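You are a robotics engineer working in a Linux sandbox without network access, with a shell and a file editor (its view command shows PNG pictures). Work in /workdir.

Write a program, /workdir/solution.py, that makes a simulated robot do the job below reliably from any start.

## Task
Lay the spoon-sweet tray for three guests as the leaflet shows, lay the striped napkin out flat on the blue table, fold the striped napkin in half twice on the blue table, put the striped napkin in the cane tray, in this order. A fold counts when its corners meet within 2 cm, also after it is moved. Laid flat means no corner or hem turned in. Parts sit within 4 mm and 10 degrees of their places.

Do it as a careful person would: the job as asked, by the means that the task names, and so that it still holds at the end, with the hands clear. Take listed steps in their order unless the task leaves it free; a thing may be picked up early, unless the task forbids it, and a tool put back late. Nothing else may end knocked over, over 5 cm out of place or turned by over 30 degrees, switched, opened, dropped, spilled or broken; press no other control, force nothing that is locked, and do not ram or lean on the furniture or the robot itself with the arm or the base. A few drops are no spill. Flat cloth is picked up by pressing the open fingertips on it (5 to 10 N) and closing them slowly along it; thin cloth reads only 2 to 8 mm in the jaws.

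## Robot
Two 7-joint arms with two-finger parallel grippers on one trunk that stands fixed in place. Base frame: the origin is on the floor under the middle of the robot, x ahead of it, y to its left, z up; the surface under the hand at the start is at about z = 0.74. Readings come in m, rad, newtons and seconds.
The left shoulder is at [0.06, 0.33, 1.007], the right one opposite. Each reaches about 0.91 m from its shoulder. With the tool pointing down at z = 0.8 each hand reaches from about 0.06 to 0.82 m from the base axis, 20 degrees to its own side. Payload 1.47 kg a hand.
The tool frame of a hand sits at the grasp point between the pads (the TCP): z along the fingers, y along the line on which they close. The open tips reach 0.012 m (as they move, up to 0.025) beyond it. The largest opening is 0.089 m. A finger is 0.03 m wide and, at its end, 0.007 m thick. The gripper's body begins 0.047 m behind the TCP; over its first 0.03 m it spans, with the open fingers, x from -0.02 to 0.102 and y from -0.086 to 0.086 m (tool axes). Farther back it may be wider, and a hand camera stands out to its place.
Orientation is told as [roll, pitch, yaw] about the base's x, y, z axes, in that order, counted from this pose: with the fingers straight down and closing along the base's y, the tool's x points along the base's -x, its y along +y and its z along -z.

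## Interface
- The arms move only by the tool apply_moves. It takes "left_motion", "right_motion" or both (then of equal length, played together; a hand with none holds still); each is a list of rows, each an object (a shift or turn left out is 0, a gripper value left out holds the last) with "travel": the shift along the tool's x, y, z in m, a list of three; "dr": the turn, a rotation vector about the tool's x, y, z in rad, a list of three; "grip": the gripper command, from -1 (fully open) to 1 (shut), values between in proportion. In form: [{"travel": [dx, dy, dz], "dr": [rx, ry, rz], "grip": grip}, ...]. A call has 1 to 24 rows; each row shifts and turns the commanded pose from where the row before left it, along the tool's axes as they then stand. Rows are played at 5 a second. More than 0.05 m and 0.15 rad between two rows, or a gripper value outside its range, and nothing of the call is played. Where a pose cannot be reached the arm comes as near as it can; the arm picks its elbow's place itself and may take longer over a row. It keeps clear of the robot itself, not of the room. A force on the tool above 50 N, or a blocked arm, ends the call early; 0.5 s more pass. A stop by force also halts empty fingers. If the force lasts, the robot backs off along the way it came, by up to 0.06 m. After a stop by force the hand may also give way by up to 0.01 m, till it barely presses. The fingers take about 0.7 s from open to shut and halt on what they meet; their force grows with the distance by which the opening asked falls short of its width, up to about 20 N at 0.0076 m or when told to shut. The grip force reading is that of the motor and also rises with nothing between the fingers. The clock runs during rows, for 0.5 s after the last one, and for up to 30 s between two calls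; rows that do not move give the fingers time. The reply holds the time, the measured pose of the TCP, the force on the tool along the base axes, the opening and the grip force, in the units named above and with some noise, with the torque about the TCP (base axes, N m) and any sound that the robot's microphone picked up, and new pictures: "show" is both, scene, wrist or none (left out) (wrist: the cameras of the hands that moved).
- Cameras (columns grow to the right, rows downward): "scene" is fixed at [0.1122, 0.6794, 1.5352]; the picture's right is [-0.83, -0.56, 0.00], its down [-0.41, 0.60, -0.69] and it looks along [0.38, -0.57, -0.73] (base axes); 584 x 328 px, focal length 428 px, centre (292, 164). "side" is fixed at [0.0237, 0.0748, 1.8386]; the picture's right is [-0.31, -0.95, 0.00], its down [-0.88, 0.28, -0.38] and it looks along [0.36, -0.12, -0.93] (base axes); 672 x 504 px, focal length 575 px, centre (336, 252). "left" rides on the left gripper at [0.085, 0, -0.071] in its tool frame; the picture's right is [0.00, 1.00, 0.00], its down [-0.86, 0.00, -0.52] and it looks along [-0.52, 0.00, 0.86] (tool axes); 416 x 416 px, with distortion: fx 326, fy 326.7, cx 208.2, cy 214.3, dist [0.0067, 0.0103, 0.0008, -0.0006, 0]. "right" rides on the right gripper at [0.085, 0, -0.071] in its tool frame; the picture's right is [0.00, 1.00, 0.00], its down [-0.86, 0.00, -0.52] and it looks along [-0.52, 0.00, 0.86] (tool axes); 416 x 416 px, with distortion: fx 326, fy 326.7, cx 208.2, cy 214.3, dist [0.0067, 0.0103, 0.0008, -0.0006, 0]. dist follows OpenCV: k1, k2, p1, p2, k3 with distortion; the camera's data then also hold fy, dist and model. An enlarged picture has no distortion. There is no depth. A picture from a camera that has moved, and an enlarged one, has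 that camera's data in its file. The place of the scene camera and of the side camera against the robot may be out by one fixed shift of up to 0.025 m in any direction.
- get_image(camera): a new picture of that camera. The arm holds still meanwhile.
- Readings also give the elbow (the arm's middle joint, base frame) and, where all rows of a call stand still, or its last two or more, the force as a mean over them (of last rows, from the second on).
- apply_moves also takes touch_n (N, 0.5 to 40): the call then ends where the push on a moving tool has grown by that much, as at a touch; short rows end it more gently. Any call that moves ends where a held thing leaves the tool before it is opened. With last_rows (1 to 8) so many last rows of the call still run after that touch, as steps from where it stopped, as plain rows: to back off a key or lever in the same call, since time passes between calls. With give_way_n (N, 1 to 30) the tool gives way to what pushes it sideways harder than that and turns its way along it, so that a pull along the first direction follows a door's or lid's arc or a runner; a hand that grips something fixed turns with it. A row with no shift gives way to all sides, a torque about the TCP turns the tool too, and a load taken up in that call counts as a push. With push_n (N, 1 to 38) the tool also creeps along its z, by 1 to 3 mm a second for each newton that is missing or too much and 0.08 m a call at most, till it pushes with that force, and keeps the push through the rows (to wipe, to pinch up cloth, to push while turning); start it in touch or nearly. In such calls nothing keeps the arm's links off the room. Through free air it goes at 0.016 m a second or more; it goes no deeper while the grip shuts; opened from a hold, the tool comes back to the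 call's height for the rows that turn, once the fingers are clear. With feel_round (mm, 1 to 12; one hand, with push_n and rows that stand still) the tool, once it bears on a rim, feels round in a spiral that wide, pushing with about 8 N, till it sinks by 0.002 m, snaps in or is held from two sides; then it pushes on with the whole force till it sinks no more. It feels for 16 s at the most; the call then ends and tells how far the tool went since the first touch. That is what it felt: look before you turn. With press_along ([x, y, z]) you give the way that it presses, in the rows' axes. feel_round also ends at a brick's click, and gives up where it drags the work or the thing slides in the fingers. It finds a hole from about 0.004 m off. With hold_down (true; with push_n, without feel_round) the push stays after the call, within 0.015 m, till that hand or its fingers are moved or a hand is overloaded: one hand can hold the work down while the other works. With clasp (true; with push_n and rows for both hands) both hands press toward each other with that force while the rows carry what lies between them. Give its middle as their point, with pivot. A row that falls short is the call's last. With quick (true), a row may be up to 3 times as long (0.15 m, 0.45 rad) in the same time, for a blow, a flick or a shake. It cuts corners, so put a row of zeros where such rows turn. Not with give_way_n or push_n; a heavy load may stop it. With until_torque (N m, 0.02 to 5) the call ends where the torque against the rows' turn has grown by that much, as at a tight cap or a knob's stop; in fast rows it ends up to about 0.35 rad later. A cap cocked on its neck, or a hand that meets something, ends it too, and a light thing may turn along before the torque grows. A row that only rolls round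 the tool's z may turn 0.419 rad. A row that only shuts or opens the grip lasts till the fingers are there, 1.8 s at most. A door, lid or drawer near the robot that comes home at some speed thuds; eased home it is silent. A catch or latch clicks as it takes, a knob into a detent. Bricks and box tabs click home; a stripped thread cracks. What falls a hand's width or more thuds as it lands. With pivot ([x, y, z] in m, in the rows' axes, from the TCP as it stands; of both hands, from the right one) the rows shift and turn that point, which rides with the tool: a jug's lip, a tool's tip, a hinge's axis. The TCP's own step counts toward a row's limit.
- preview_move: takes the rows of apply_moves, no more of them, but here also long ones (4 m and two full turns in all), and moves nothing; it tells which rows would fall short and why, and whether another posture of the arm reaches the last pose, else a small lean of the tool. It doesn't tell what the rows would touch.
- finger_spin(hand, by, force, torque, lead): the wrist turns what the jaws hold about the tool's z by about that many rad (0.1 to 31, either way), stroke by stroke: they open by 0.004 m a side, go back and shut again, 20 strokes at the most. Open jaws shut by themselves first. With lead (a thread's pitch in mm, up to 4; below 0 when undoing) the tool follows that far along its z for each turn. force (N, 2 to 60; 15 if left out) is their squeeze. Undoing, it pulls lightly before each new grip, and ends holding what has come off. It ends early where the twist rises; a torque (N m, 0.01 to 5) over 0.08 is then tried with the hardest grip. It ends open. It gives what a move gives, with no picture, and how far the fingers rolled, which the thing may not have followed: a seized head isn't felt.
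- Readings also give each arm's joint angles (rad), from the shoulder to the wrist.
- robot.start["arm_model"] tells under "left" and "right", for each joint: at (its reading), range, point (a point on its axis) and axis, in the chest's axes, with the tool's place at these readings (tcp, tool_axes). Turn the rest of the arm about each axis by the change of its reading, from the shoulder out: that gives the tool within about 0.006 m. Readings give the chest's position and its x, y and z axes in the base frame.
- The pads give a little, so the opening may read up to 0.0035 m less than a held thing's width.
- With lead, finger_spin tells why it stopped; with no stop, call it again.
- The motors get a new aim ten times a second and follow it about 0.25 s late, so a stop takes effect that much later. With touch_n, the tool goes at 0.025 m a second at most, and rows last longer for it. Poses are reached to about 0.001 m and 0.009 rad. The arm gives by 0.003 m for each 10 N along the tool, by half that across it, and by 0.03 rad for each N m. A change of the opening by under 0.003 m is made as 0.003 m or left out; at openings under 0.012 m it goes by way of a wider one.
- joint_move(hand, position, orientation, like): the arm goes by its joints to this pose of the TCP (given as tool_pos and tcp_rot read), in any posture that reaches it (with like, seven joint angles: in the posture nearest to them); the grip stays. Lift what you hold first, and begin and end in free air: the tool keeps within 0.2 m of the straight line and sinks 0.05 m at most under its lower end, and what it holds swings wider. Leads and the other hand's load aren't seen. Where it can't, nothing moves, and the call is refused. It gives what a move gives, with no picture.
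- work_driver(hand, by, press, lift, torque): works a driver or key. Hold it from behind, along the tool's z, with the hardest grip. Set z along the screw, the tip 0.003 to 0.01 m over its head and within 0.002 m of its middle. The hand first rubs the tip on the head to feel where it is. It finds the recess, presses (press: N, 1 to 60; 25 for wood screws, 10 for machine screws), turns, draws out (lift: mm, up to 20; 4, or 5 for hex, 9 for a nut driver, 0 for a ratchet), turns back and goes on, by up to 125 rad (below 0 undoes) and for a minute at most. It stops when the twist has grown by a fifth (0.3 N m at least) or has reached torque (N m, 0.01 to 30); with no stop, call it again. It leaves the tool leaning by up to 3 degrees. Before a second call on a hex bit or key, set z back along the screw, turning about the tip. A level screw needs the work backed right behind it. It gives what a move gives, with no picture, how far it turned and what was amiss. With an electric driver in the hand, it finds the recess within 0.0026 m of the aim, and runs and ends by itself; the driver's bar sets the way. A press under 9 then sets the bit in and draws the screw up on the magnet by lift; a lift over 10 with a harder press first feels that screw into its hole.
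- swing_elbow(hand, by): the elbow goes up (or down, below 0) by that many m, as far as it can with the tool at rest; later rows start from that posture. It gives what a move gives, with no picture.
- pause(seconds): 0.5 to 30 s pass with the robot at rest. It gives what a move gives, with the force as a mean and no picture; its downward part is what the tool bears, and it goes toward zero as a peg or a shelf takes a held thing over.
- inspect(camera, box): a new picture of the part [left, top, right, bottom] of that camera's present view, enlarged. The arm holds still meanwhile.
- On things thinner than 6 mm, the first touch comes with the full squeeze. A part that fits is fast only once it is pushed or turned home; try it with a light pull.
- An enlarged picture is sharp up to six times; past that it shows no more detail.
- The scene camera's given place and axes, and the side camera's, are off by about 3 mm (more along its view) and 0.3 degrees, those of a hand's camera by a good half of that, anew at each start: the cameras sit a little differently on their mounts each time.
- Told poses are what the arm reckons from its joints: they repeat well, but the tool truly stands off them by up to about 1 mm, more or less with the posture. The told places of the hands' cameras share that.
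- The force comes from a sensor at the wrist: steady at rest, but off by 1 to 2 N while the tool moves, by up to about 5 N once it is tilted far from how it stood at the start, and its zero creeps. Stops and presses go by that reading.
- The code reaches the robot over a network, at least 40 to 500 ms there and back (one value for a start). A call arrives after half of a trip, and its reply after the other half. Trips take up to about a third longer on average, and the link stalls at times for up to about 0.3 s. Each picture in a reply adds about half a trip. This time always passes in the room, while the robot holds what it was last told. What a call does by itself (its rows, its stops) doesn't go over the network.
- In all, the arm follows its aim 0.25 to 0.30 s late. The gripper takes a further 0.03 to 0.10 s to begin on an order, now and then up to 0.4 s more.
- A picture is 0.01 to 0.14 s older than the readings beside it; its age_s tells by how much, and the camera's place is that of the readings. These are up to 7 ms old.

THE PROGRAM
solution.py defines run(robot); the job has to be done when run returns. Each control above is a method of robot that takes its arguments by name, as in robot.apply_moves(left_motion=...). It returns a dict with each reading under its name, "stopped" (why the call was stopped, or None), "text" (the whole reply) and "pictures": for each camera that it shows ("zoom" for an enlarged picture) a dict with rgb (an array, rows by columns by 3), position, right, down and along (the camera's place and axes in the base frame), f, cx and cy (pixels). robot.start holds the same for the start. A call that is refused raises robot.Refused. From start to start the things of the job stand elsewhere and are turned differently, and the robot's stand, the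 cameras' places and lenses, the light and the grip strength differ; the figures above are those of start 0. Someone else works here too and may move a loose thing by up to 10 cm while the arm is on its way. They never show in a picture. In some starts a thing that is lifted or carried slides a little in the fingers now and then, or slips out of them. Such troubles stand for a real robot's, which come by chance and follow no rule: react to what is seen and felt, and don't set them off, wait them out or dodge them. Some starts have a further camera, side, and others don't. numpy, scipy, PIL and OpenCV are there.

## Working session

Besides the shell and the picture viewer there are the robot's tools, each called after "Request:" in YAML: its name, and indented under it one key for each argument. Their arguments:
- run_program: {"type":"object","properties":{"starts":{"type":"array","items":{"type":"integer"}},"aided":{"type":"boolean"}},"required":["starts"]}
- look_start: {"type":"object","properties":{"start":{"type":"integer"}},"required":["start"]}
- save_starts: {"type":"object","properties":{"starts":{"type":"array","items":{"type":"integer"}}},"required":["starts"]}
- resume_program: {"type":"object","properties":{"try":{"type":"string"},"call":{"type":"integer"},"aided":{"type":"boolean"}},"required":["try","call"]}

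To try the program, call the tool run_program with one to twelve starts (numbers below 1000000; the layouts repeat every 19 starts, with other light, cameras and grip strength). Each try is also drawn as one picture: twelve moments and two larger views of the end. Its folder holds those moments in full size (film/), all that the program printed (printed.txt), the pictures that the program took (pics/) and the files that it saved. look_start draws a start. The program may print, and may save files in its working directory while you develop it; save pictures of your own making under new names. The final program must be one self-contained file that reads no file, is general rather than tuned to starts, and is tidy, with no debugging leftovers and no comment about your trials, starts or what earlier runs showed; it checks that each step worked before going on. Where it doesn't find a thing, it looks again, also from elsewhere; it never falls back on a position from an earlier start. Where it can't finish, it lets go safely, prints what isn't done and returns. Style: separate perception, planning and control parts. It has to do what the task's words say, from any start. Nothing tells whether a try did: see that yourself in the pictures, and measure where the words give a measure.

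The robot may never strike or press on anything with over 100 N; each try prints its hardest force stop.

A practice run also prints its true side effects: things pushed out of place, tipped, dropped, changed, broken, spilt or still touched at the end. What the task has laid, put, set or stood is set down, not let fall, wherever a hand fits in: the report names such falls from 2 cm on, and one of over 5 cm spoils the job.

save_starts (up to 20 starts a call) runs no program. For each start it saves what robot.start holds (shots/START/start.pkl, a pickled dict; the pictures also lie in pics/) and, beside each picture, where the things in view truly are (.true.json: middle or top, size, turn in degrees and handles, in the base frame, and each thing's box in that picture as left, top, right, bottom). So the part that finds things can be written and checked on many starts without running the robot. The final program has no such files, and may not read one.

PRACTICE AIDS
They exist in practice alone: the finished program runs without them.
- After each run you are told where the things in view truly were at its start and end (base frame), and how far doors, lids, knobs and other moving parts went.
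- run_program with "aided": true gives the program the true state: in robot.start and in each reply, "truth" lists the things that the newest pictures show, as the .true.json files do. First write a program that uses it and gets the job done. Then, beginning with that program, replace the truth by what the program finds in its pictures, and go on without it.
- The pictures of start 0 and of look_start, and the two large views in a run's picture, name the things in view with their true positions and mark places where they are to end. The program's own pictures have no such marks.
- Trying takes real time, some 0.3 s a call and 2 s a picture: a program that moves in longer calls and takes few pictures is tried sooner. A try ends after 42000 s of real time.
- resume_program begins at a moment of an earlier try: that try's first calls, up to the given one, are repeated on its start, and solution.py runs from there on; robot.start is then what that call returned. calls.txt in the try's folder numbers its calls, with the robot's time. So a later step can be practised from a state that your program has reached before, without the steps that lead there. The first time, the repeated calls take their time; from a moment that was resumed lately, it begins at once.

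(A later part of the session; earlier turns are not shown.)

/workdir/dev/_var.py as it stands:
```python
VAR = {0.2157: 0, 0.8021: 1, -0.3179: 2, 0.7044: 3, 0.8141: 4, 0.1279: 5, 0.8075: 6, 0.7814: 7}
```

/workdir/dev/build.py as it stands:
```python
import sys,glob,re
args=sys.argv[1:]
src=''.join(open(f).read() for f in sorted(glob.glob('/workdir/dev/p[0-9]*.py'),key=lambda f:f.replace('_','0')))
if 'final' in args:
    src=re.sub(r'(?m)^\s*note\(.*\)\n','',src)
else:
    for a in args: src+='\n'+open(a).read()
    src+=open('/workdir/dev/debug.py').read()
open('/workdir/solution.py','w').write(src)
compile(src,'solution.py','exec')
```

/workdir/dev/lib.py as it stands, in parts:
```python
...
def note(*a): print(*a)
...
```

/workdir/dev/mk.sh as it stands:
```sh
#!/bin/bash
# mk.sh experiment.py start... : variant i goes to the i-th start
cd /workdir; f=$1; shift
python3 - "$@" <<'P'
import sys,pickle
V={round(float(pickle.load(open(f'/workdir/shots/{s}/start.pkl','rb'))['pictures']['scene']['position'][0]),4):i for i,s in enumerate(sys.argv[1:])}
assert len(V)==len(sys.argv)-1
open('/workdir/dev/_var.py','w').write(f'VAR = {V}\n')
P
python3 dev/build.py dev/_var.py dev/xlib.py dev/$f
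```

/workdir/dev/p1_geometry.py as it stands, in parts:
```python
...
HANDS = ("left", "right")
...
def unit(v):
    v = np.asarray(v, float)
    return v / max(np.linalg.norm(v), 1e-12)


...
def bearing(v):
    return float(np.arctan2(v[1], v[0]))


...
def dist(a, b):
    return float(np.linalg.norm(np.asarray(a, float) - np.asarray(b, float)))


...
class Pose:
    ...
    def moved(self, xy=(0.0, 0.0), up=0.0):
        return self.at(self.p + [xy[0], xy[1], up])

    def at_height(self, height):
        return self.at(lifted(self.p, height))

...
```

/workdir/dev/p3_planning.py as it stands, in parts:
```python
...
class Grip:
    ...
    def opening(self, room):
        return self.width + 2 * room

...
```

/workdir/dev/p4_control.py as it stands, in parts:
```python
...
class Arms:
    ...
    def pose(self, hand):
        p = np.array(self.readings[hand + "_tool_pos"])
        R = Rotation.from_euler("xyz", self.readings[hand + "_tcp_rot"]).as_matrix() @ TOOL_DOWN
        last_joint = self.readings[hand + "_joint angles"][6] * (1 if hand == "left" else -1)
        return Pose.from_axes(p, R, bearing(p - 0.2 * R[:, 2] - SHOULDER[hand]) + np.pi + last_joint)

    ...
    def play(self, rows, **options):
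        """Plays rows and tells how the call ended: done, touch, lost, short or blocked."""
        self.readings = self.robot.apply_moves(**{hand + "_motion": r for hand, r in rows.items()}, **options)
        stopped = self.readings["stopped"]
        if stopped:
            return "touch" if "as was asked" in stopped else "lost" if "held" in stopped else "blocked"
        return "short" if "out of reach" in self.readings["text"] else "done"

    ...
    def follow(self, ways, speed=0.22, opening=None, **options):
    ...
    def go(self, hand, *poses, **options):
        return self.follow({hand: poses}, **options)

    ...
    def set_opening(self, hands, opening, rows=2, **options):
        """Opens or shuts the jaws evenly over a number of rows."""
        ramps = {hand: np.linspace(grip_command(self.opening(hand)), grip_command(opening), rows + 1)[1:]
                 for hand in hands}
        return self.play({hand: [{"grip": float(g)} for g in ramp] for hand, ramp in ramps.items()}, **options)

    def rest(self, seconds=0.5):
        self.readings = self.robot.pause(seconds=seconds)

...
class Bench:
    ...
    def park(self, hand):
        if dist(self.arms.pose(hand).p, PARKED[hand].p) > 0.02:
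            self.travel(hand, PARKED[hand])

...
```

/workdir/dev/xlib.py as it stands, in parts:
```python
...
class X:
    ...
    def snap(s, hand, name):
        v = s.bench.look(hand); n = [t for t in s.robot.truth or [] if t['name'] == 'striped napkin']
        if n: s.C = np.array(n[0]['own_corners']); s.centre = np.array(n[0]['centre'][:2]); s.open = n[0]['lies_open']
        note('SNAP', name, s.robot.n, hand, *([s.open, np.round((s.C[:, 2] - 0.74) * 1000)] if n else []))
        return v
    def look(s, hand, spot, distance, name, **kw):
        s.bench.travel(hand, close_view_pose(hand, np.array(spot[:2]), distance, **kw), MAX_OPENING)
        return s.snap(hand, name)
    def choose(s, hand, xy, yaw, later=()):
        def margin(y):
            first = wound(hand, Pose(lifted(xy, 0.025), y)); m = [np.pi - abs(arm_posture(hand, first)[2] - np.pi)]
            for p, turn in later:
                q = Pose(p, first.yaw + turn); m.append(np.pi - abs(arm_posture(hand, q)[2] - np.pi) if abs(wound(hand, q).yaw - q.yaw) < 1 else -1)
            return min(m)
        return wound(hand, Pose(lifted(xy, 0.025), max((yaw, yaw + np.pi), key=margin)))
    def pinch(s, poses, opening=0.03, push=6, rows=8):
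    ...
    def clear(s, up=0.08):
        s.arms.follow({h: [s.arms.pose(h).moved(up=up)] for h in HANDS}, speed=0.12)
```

View /workdir/v/a.png

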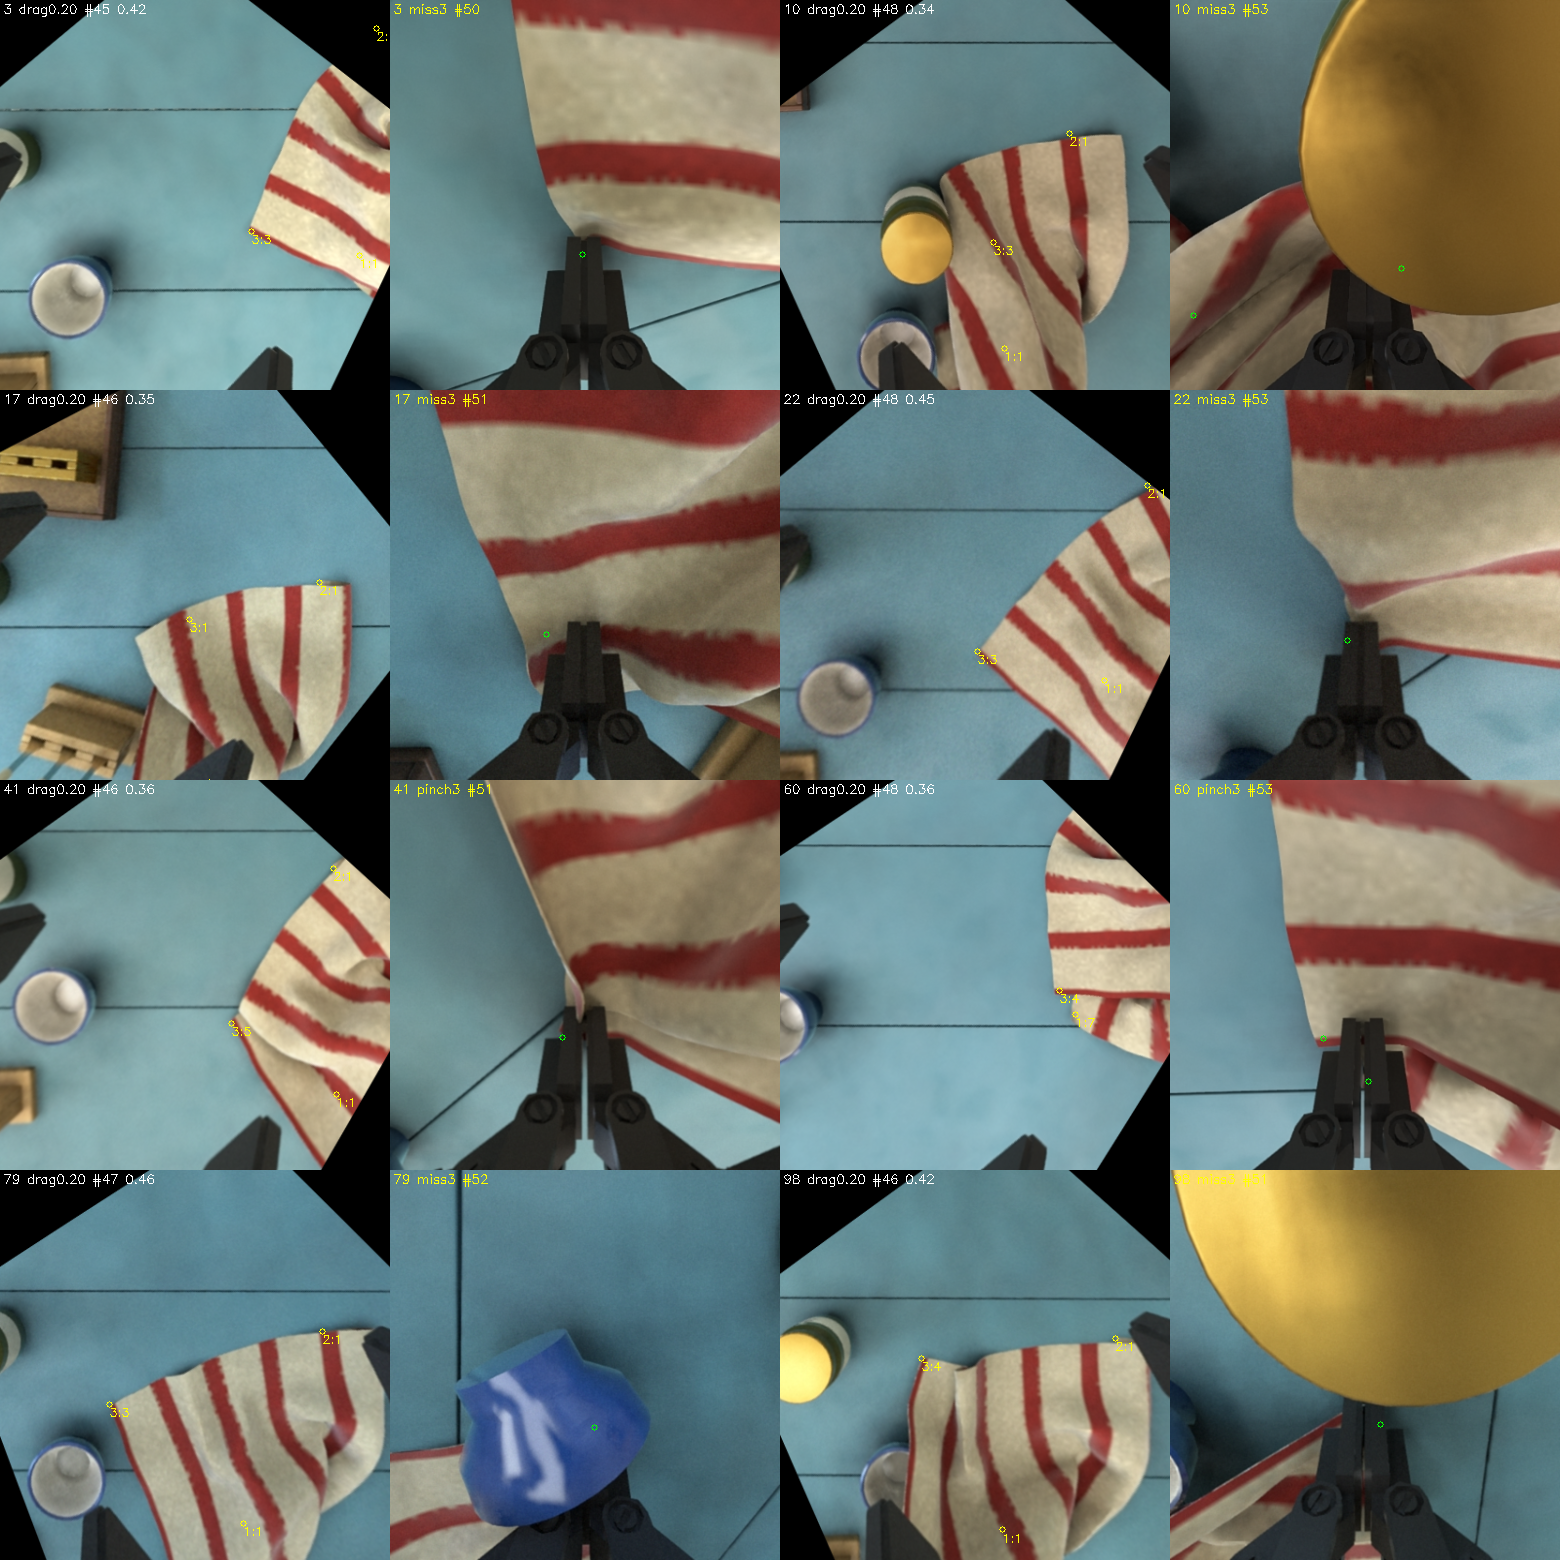

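```bash
cd /workdir; export OMP_NUM_THREADS=1; python3 dev/snaps.py 4 390 '017_start41:pass1,pinL!,pinR!,hang2!,down2!,open2!,pass2' '017_start60:hang!,pass1,pinL!,pinR!' '017_start3:pinch0!'; grep -A14 "SNAP pass1" runs/017_start60/log.txt | cut -c1-200
```

```text
SNAP pass1 70 right 0.95 [1. 8. 1. 1.]
  #71 t186/517 travel R P(0.6073 0.0049 h0.1002 y3.13 l0.00,0.00) F[-0.2,-0.5,-0.2] w0.0300 g0
  #72 t191/519 travel<pinch L P(0.3583 0.0063 h0.0700 y3.14 l-0.00,0.00) F[0.6,-0.1,-0.4] w0.0300 g0
  #73 t192/520 travel<pinch R P(0.6066 0.0050 h0.0700 y3.14 l0.00,0.00) F[-0.2,-0.4,-0.2] w0.0300 g0
  #74 t193/521 pinch L P(0.3586 0.0067 h0.0312 y3.14 l-0.00,0.00) F[0.8,-0.4,-0.3] w0.0300 g0 R P(0.6063 0.0050 h0.0317 y3.14 l0.00,0.00) F[-0.3,-0.7,0.0] w0.0300 g0
  #75 t195/523 pinch L P(0.3583 0.0060 h0.0264 y3.14 l0.00,-0.00) F[0.9,-0.2,0.1] w0.0300 g0 touch
  #76 t196/525 pinch R P(0.6062 0.0057 h0.0266 y3.14 l0.00,0.00) F[-0.3,-0.5,0.8] w0.0300 g0 touch
  #77 t199/532 set_opening<pinch L P(0.3596 0.0057 h0.0257 y3.13 l0.01,-0.01) F[0.8,-0.2,5.5] w0.0000 g22 R P(0.6066 0.0058 h0.0257 y3.13 l0.00,0.00) F[-1.3,-2.2,7.3] w0.0000 g23
PINCH {'left': 0.0, 'right': 0.0}
  #78 pic left look<snap [[0.337,-0.246,0.749],[0.353,0.005,0.741],[0.62,0.016,0.74],[0.61,-0.257,0.741]] 0.99
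SNAP pinL 78 left 0.99 [9. 1. 0. 1.]
  #79 pic right look<snap [[0.337,-0.246,0.749],[0.353,0.005,0.741],[0.62,0.016,0.74],[0.61,-0.257,0.741]] 0.99
SNAP pinR 79 right 0.99 [9. 1. 0. 1.]
```

View /workdir/v/a.png

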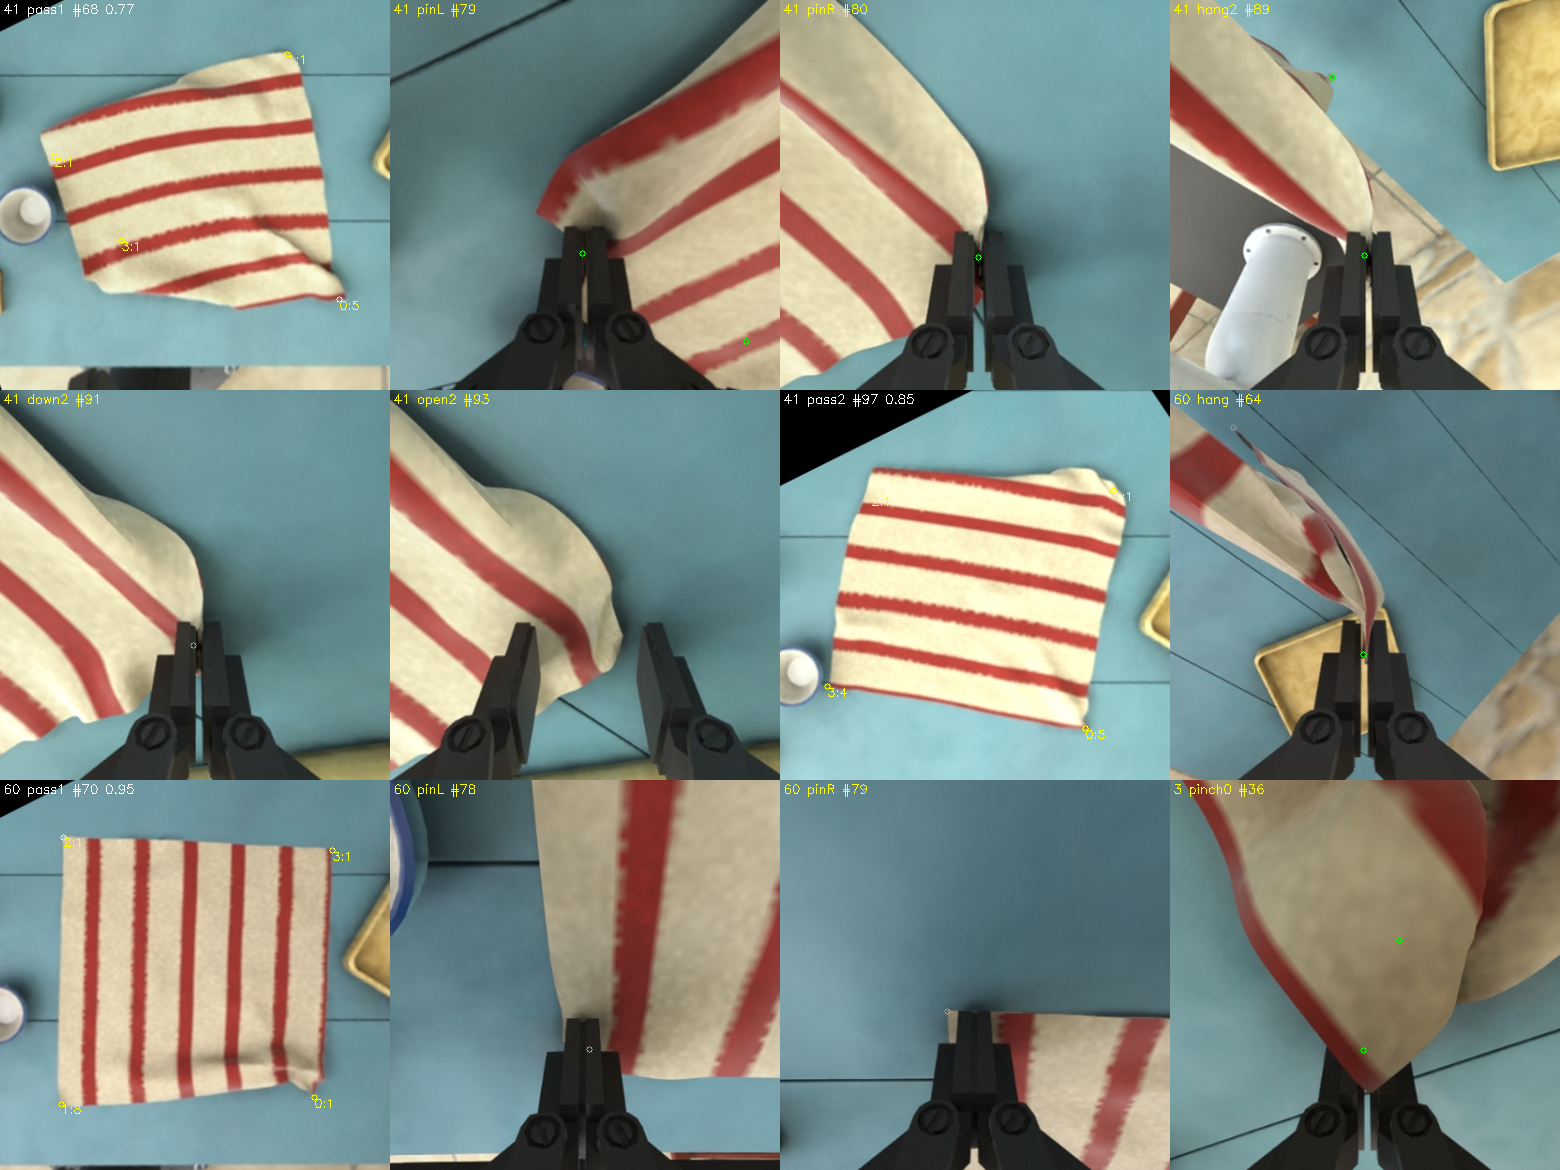

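```bash
cd /workdir; export OMP_NUM_THREADS=1; cat >> dev/xlib.py <<'E'
def ticket():
    import os
    for i in range(100):
        try: os.close(os.open('/workdir/dev/tickets/%d' % i, os.O_CREAT | os.O_EXCL)); return i
        except FileExistsError: pass
E
cat > dev/xb.py <<'E'
# angle of closing axis from hem a toward hem b, inset a, inset b, opening, push, rows
TR = [(-0.785, 0.012, 0.012, 0.036, 6, 8), (-0.785, 0.016, 0.016, 0.045, 6, 8), (-0.785, 0.008, 0.008, 0.028, 6, 8), (-0.785, 0.010, 0.010, 0.02, 6, 8),
      (0.0, 0.022, 0.005, 0.036, 6, 8), (0.0, 0.016, 0.0, 0.026, 6, 8), (0.785, 0.006, 0.006, 0.05, 10, 8), (0.785, 0.018, 0.018, 0.04, 6, 8),
      (0.0, 0.022, 0.012, 0.04, 6, 8), (0.0, 0.008, 0.008, 0.05, 12, 12), (-0.785, 0.012, 0.012, 0.036, 10, 14), (0.0, 0.016, 0.008, 0.036, 10, 14)]
def run(robot):
    x = X(robot); B, A = x.bench, x.arms; V = ticket(); note('VARIANT', V)
    A.rest(); A.set_opening(HANDS, 0.03); x.clear(0.15); B.park('left')
    x.look('right', (0.48, -0.12), 0.45, 'start')
    for k, (i, ia_, ib_, hand) in enumerate([(3, 2, 0, 'right'), (2, 1, 3, 'right'), (1, 0, 2, 'right'), (0, 3, 1, 'right')]):
        ang, ia, ib, w, push, rows = TR[(4 * V + k) % len(TR)]
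        C = x.C[:, :2]; a, b = unit(C[ia_] - C[i]), unit(C[ib_] - C[i]); closing = np.cos(ang) * a + np.sin(ang) * b
        P = x.choose(hand, C[i] + ia * a + ib * b, bearing(closing) + np.pi / 2)
        A.go(hand, A.pose(hand).at_height(0.16), P.at_height(0.16))
        ok = x.pinch({hand: P}, w, push, rows); x.snap(hand, 'pin%d' % k)
        rel = lambda: ((x.C[i] - A.pose(hand).p + [0, 0, 0.025]) @ np.array([[*a, 0], [*b, 0], [0, 0, 1]]).T * 1000).round()
        r0 = rel(); A.go(hand, P.at_height(0.09), speed=0.1); x.snap(hand, 'up%d' % k); r1 = rel(); w1 = A.opening(hand)
        out = -0.012 * unit(a + b) if ok else np.zeros(2)
        A.go(hand, P.moved(out).at_height(0.031), speed=0.1)
        if ok:
            A.go(hand, A.pose(hand).at_height(0.015), speed=0.02, touch_n=2); A.set_opening([hand], w, rows=6, push_n=3)
        A.go(hand, A.pose(hand).at_height(0.12), speed=0.1); x.snap(hand, 'rel%d' % k); D = x.C[:, :2]
        note('TRIAL', TR[(4 * V + k) % len(TR)], 'w', w1, 'corner rel tip', r0, r1, 'edges', [round((dist(D[j], D[i]) - dist(C[j], C[i])) * 1000) for j in (ia_, ib_)], 'z', round((x.C[i, 2] - 0.74) * 1000), x.open)
    x.look('right', x.centre, 0.45, 'end')
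E
mkdir -p dev/tickets; rm -f dev/tickets/*; dev/mk.sh xb.py 60
```

```text
(no output)
```

Request:
resume_program:
  try: "runs/017_start60"
  call: 79
  aided: true

```text
start 60: the program ran to its end; ended at 296 s after 56 calls; force stops 0; side effects: none; picture: runs/018_start60/film.png
truly, at the start (base frame, m): serving tray middle [0.547, 0.307, 0.761], turned 179.0 degrees; guest glass middle [0.61, 0.615, 0.778], turned 96.0 degrees; sweet dish middle [0.35, 0.436, 0.756], turned -75.0 degrees; sweet fork middle [0.354, 0.165, 0.8], turned -87.0 degrees; guest glass middle [0.472, 0.483, 0.778], turned -132.0 degrees; sweet dish middle [0.442, 0.066, 0.756], turned 164.0 degrees; sweet fork middle [0.355, 0.141, 0.8], turned -87.0 degrees; guest glass middle [0.466, 0.592, 0.778], turned 16.0 degrees; sweet dish middle [0.344, 0.267, 0.756], turned 86.0 degrees; sweet fork middle [0.362, 0.117, 0.8], turned -87.0 degrees; fig sweet jar middle [0.541, 0.13, 0.774], turned 20.0 degrees; striped napkin middle [0.555, -0.143, 0.757], its own corners [[0.453, -0.093, 0.741], [0.492, -0.126, 0.74], [0.652, -0.169, 0.741], [0.611, -0.056, 0.744]], 31% lying open; blue table top [0.655, 0.05, 0.74], turned 90.0 degrees; cane tray top [0.518, -0.403, 0.745], turned 58.0 degrees; fork block middle [0.358, 0.141, 0.757], turned -87.0 degrees; cane tray middle [0.518, -0.403, 0.751], turned -122.0 degrees
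truly, at the end (base frame, m): serving tray middle [0.547, 0.307, 0.761], turned 179.0 degrees; guest glass middle [0.61, 0.615, 0.778], turned 96.0 degrees; sweet dish middle [0.35, 0.436, 0.756], turned -75.0 degrees; sweet fork middle [0.354, 0.165, 0.8], turned -87.0 degrees; guest glass middle [0.472, 0.483, 0.778], turned -132.0 degrees; sweet dish middle [0.442, 0.066, 0.756], turned 164.0 degrees; sweet fork middle [0.355, 0.141, 0.8], turned -87.0 degrees; guest glass middle [0.466, 0.592, 0.778], turned 16.0 degrees; sweet dish middle [0.344, 0.267, 0.756], turned 86.0 degrees; sweet fork middle [0.362, 0.117, 0.8], turned -87.0 degrees; fig sweet jar middle [0.541, 0.13, 0.774], turned 20.0 degrees; striped napkin middle [0.501, -0.121, 0.742], its own corners [[0.35, -0.241, 0.742], [0.393, 0.011, 0.749], [0.651, 0.004, 0.75], [0.617, -0.264, 0.741]], 93% lying open; blue table top [0.655, 0.05, 0.74], turned 90.0 degrees; cane tray top [0.518, -0.403, 0.745], turned 58.0 degrees; cane tray middle [0.518, -0.403, 0.751], turned -122.0 degrees
```

```bash
cd /workdir; ls dev/tickets; grep -h "VARIANT\|TRIAL\|Error" runs/018_start60/log.txt; python3 dev/snaps.py 4 390 '018_*:pin.!,up.!,rel.!'
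```

```text
0
VARIANT 0
TRIAL (-0.785, 0.012, 0.012, 0.036, 6, 8) w 0.0017 corner rel tip [-15. -14.  -1.] [ -3. -14.  -9.] edges [-12, -3] z 1 0.96
TRIAL (-0.785, 0.016, 0.016, 0.045, 6, 8) w 0.002 corner rel tip [-17. -16.  19.] [-17. -16.  19.] edges [-20, 1] z 11 0.91
TRIAL (-0.785, 0.008, 0.008, 0.028, 6, 8) w 0.0 corner rel tip [-4. -5.  0.] [-11.  -9. -53.] edges [-9, 7] z 9 0.93
TRIAL (-0.785, 0.01, 0.01, 0.02, 6, 8) w 0.0 corner rel tip [-13. -14.  -1.] [-11. -14. -61.] edges [-4, 2] z 2 0.93
```

View /workdir/v/a.png

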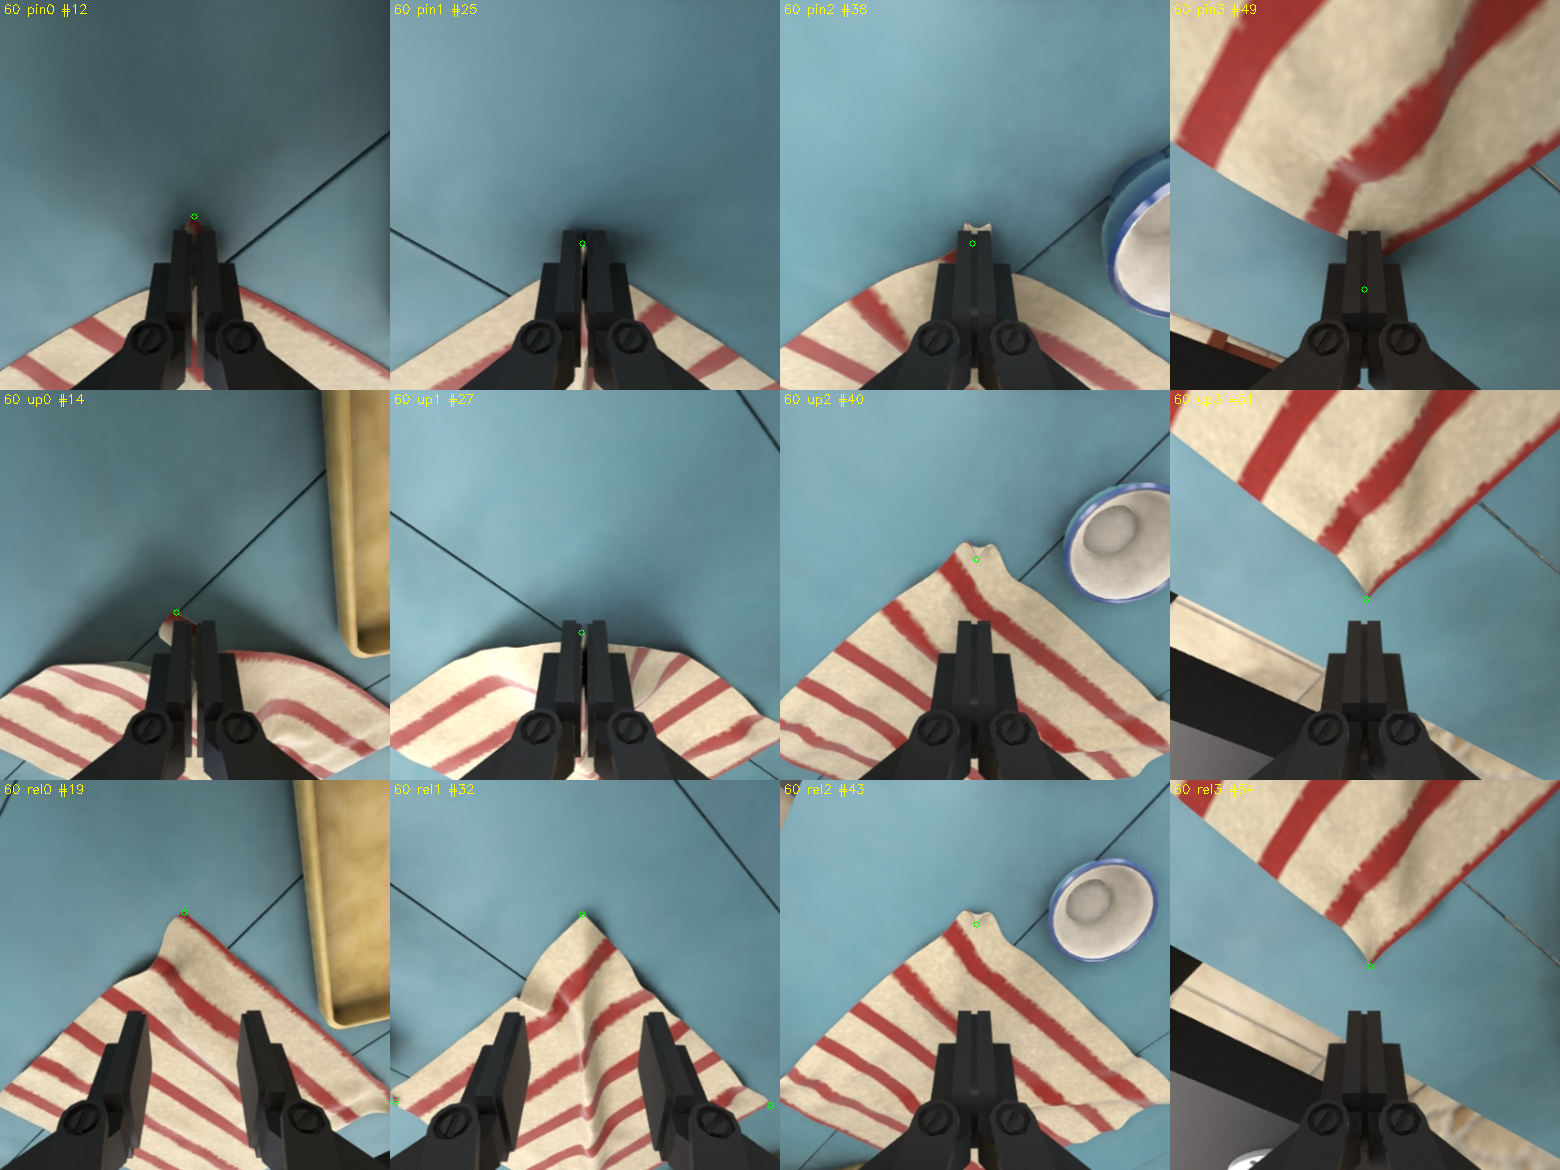

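```bash
cd /workdir; cat >> dev/xb.py <<'E'
_trials = run
def run(robot):
    robot.pause(seconds=0.5)
    if robot.last['time_s'] < 250: return _trials(robot)
    x = X(robot); B, A = x.bench, x.arms; A.rest(); x.snap('right', 'start')
    for k, (anchor, ia, wiper, ib, third) in enumerate([('left', 1, 'right', 2, 3), ('left', 2, 'right', 3, 0), ('right', 0, 'left', 1, 2)]):
        C = x.C[:, :2]; u = unit(C[ib] - C[ia]); n = unit(C[third] - C[ib])
        Pa = x.choose(anchor, C[ia] + 0.045 * u + 0.022 * n, bearing(n)); Pw = x.choose(wiper, C[ib] - 0.075 * u + 0.018 * n, bearing(n))
        A.follow({h: [A.pose(h).at_height(0.2)] for h in HANDS}, opening=0.0)
        A.follow({anchor: [Pa.at_height(0.2), Pa.at_height(0.033)], wiper: [Pw.at_height(0.2), Pw.at_height(0.033)]})
        for h, P in ((anchor, Pa), (wiper, Pw)): A.go(h, P.at_height(0.015), speed=0.02, touch_n=2)
        A.play({anchor: [{}] * 3}, push_n=10, hold_down=True)
        A.go(wiper, A.pose(wiper).moved(u * 0.1), speed=0.05, push_n=3)
        x.clear(0.12); B.park('left'); x.look('right', x.centre, 0.45, 'wiped%d' % k)
E
dev/mk.sh xb.py 60
```

```text
(no output)
```

Request:
resume_program:
  try: "runs/017_start60"
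  call: 79
  aided: true

```text
start 60: the program ran to its end; ended at 298 s after 59 calls; force stops 0; side effects: none; picture: runs/019_start60/film.png
truly, at the start (base frame, m): serving tray middle [0.547, 0.307, 0.761], turned 179.0 degrees; guest glass middle [0.61, 0.615, 0.778], turned 96.0 degrees; sweet dish middle [0.35, 0.436, 0.756], turned -75.0 degrees; sweet fork middle [0.354, 0.165, 0.8], turned -87.0 degrees; guest glass middle [0.472, 0.483, 0.778], turned -132.0 degrees; sweet dish middle [0.442, 0.066, 0.756], turned 164.0 degrees; sweet fork middle [0.355, 0.141, 0.8], turned -87.0 degrees; guest glass middle [0.466, 0.592, 0.778], turned 16.0 degrees; sweet dish middle [0.344, 0.267, 0.756], turned 86.0 degrees; sweet fork middle [0.362, 0.117, 0.8], turned -87.0 degrees; fig sweet jar middle [0.541, 0.13, 0.774], turned 20.0 degrees; striped napkin middle [0.555, -0.143, 0.757], its own corners [[0.453, -0.093, 0.741], [0.492, -0.126, 0.74], [0.652, -0.169, 0.741], [0.611, -0.056, 0.744]], 31% lying open; blue table top [0.655, 0.05, 0.74], turned 90.0 degrees; cane tray top [0.518, -0.403, 0.745], turned 58.0 degrees; fork block middle [0.358, 0.141, 0.757], turned -87.0 degrees; cane tray middle [0.518, -0.403, 0.751], turned -122.0 degrees
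truly, at the end (base frame, m): serving tray middle [0.547, 0.307, 0.761], turned 179.0 degrees; guest glass middle [0.61, 0.615, 0.778], turned 96.0 degrees; sweet dish middle [0.35, 0.436, 0.756], turned -75.0 degrees; sweet fork middle [0.354, 0.165, 0.8], turned -87.0 degrees; guest glass middle [0.472, 0.483, 0.778], turned -132.0 degrees; sweet dish middle [0.442, 0.066, 0.756], turned 164.0 degrees; sweet fork middle [0.355, 0.141, 0.8], turned -87.0 degrees; guest glass middle [0.466, 0.592, 0.778], turned 16.0 degrees; sweet dish middle [0.344, 0.267, 0.756], turned 86.0 degrees; sweet fork middle [0.362, 0.117, 0.8], turned -87.0 degrees; fig sweet jar middle [0.541, 0.13, 0.774], turned 20.0 degrees; striped napkin middle [0.444, -0.117, 0.742], its own corners [[0.285, -0.227, 0.743], [0.347, 0.014, 0.748], [0.597, -0.003, 0.741], [0.547, -0.272, 0.741]], 93% lying open; blue table top [0.655, 0.05, 0.74], turned 90.0 degrees; cane tray top [0.518, -0.403, 0.745], turned 58.0 degrees; fork block middle [0.358, 0.141, 0.757], turned -87.0 degrees
```

Request:
resume_program:
  try: "runs/017_start60"
  call: 79
  aided: true

```text
start 60: the program ran to its end; ended at 356 s after 62 calls; force stops 0; side effects: none; picture: runs/020_start60/film.png
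truly, at the start (base frame, m): serving tray middle [0.547, 0.307, 0.761], turned 179.0 degrees; guest glass middle [0.61, 0.615, 0.778], turned 96.0 degrees; sweet dish middle [0.35, 0.436, 0.756], turned -75.0 degrees; sweet fork middle [0.354, 0.165, 0.8], turned -87.0 degrees; guest glass middle [0.472, 0.483, 0.778], turned -132.0 degrees; sweet dish middle [0.442, 0.066, 0.756], turned 164.0 degrees; sweet fork middle [0.355, 0.141, 0.8], turned -87.0 degrees; guest glass middle [0.466, 0.592, 0.778], turned 16.0 degrees; sweet dish middle [0.344, 0.267, 0.756], turned 86.0 degrees; sweet fork middle [0.362, 0.117, 0.8], turned -87.0 degrees; fig sweet jar middle [0.541, 0.13, 0.774], turned 20.0 degrees; striped napkin middle [0.555, -0.143, 0.757], its own corners [[0.453, -0.093, 0.741], [0.492, -0.126, 0.74], [0.652, -0.169, 0.741], [0.611, -0.056, 0.744]], 31% lying open; blue table top [0.655, 0.05, 0.74], turned 90.0 degrees; cane tray top [0.518, -0.403, 0.745], turned 58.0 degrees; fork block middle [0.358, 0.141, 0.757], turned -87.0 degrees; cane tray middle [0.518, -0.403, 0.751], turned -122.0 degrees
truly, at the end (base frame, m): serving tray middle [0.547, 0.307, 0.761], turned 179.0 degrees; guest glass middle [0.61, 0.615, 0.778], turned 96.0 degrees; sweet dish middle [0.35, 0.436, 0.756], turned -75.0 degrees; sweet fork middle [0.354, 0.165, 0.8], turned -87.0 degrees; guest glass middle [0.472, 0.483, 0.778], turned -132.0 degrees; sweet dish middle [0.442, 0.066, 0.756], turned 164.0 degrees; sweet fork middle [0.355, 0.141, 0.8], turned -87.0 degrees; guest glass middle [0.466, 0.592, 0.778], turned 16.0 degrees; sweet dish middle [0.344, 0.267, 0.756], turned 86.0 degrees; sweet fork middle [0.362, 0.117, 0.8], turned -87.0 degrees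; fig sweet jar middle [0.541, 0.13, 0.774], turned 20.0 degrees; striped napkin middle [0.413, -0.18, 0.745], its own corners [[0.301, -0.197, 0.741], [0.301, -0.25, 0.76], [0.406, -0.067, 0.741], [0.561, -0.243, 0.741]], 47% lying open; blue table top [0.655, 0.05, 0.74], turned 90.0 degrees; cane tray top [0.518, -0.403, 0.745], turned 58.0 degrees; cane tray middle [0.518, -0.403, 0.751], turned -122.0 degrees
```

```bash
cd /workdir; tail -2 runs/018_start60/calls.txt | cut -c1-150; ls -d runs/01[89]* runs/02*; ls -l --time-style=full-iso dev/tickets; grep -h "VARIANT\|TRIAL\|Error" runs/019_start60/log.txt runs/020_start60/log.txt
```

```text
134 295.8 s apply_moves
135 295.9 s get_image
runs/018_start60
runs/019_start60
runs/020_start60
total 0
-rwxr-xr-x 1 agent agent 0 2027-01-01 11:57:38.962008079 +0000 0
-rwxr-xr-x 1 agent agent 0 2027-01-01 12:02:03.566017750 +0000 1
-rwxr-xr-x 1 agent agent 0 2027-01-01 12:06:09.470423059 +0000 2
VARIANT 1
TRIAL (0.0, 0.022, 0.005, 0.036, 6, 8) w 0.002 corner rel tip [-12.  -4.  -1.] [ -5.  -4. -13.] edges [-4, -2] z 1 0.98
TRIAL (0.0, 0.016, 0.0, 0.026, 6, 8) w 0.0 corner rel tip [-3.  2. -1.] [-18.  -4. -60.] edges [-12, 3] z 1 0.98
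TRIAL (0.785, 0.006, 0.006, 0.05, 10, 8) w 0.002 corner rel tip [ 0. -0.  7.] [ 0. -1.  8.] edges [-16, -14] z 1 0.96
TRIAL (0.785, 0.018, 0.018, 0.04, 6, 8) w 0.0013 corner rel tip [-3. -5. -1.] [-16. -11. -20.] edges [-7, 4] z 3 0.93
VARIANT 2
TRIAL (0.0, 0.022, 0.012, 0.04, 6, 8) w 0.002 corner rel tip [-12. -13.  -1.] [ -6. -11. -13.] edges [-8, -1] z 1 0.97
TRIAL (0.0, 0.008, 0.008, 0.05, 12, 12) w 0.002 corner rel tip [ 0. -7. -0.] [-0. -8. -0.] edges [-25, 11] z 1 0.96
TRIAL (-0.785, 0.012, 0.012, 0.036, 10, 14) w 0.0007 corner rel tip [-12. -11.   8.] [-13.  -9.   4.] edges [-23, -34] z 95 0.87
TRIAL (0.0, 0.016, 0.008, 0.036, 10, 14) w 0.0089 corner rel tip [-45. -26.   3.] [-49. -23. -60.] edges [-11, -185] z 1 0.47
```

```bash
cd /workdir; python3 dev/snaps.py 7 225 '019_*:pin[023]!,up[023]!,end,rel[023]!' '020_*:pin[012]!,up[012]!,rel[012]!'; grep -A9 "SNAP up2" runs/020_start60/log.txt | cut -c1-180
```

```text
SNAP up2 44 right 0.92 [ 8. 64.  1.  1.]
  #45 t326/277  R P(0.4200 0.0115 h0.0309 y5.32 l-0.00,-0.00) F[-0.4,-0.2,0.0] w0.0007 g28
  #46 t328/282  R P(0.4200 0.0111 h0.1204 y5.32 l0.00,0.00) F[-0.3,-0.5,-0.5] w0.0007 g28
  #47 pic right look<snap [[0.334,-0.194,0.747],[0.419,0.028,0.835],[0.626,0.017,0.741],[0.602,-0.257,0.741]] 0.87
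SNAP rel2 47 right 0.87 [ 7. 95.  1.  1.]
TRIAL (-0.785, 0.012, 0.012, 0.036, 10, 14) w 0.0007 corner rel tip [-12. -11.   8.] [-13.  -9.   4.] edges [-23, -34] z 95 0.87
  #48 t330/289  R P(0.3523 -0.1899 h0.1600 y4.48 l0.00,0.00) F[-0.2,0.0,-0.1] w0.0000 g22 stopped in row 7 (right hand): the held thing left the tool; the commanded 
  #49 t332/291 travel<pinch R P(0.3528 -0.1904 h0.0699 y4.48 l0.00,0.00) F[-0.4,-0.4,0.1] w0.0360 g0
  #50 t333/292 pinch R P(0.3517 -0.1896 h0.0315 y4.48 l-0.00,0.00) F[-0.2,-0.3,-0.2] w0.0360 g0
  #51 t334/296 pinch R P(0.3517 -0.1896 h0.0269 y4.48 l0.00,0.00) F[-0.8,-0.2,1.4] w0.0360 g0 touch
```

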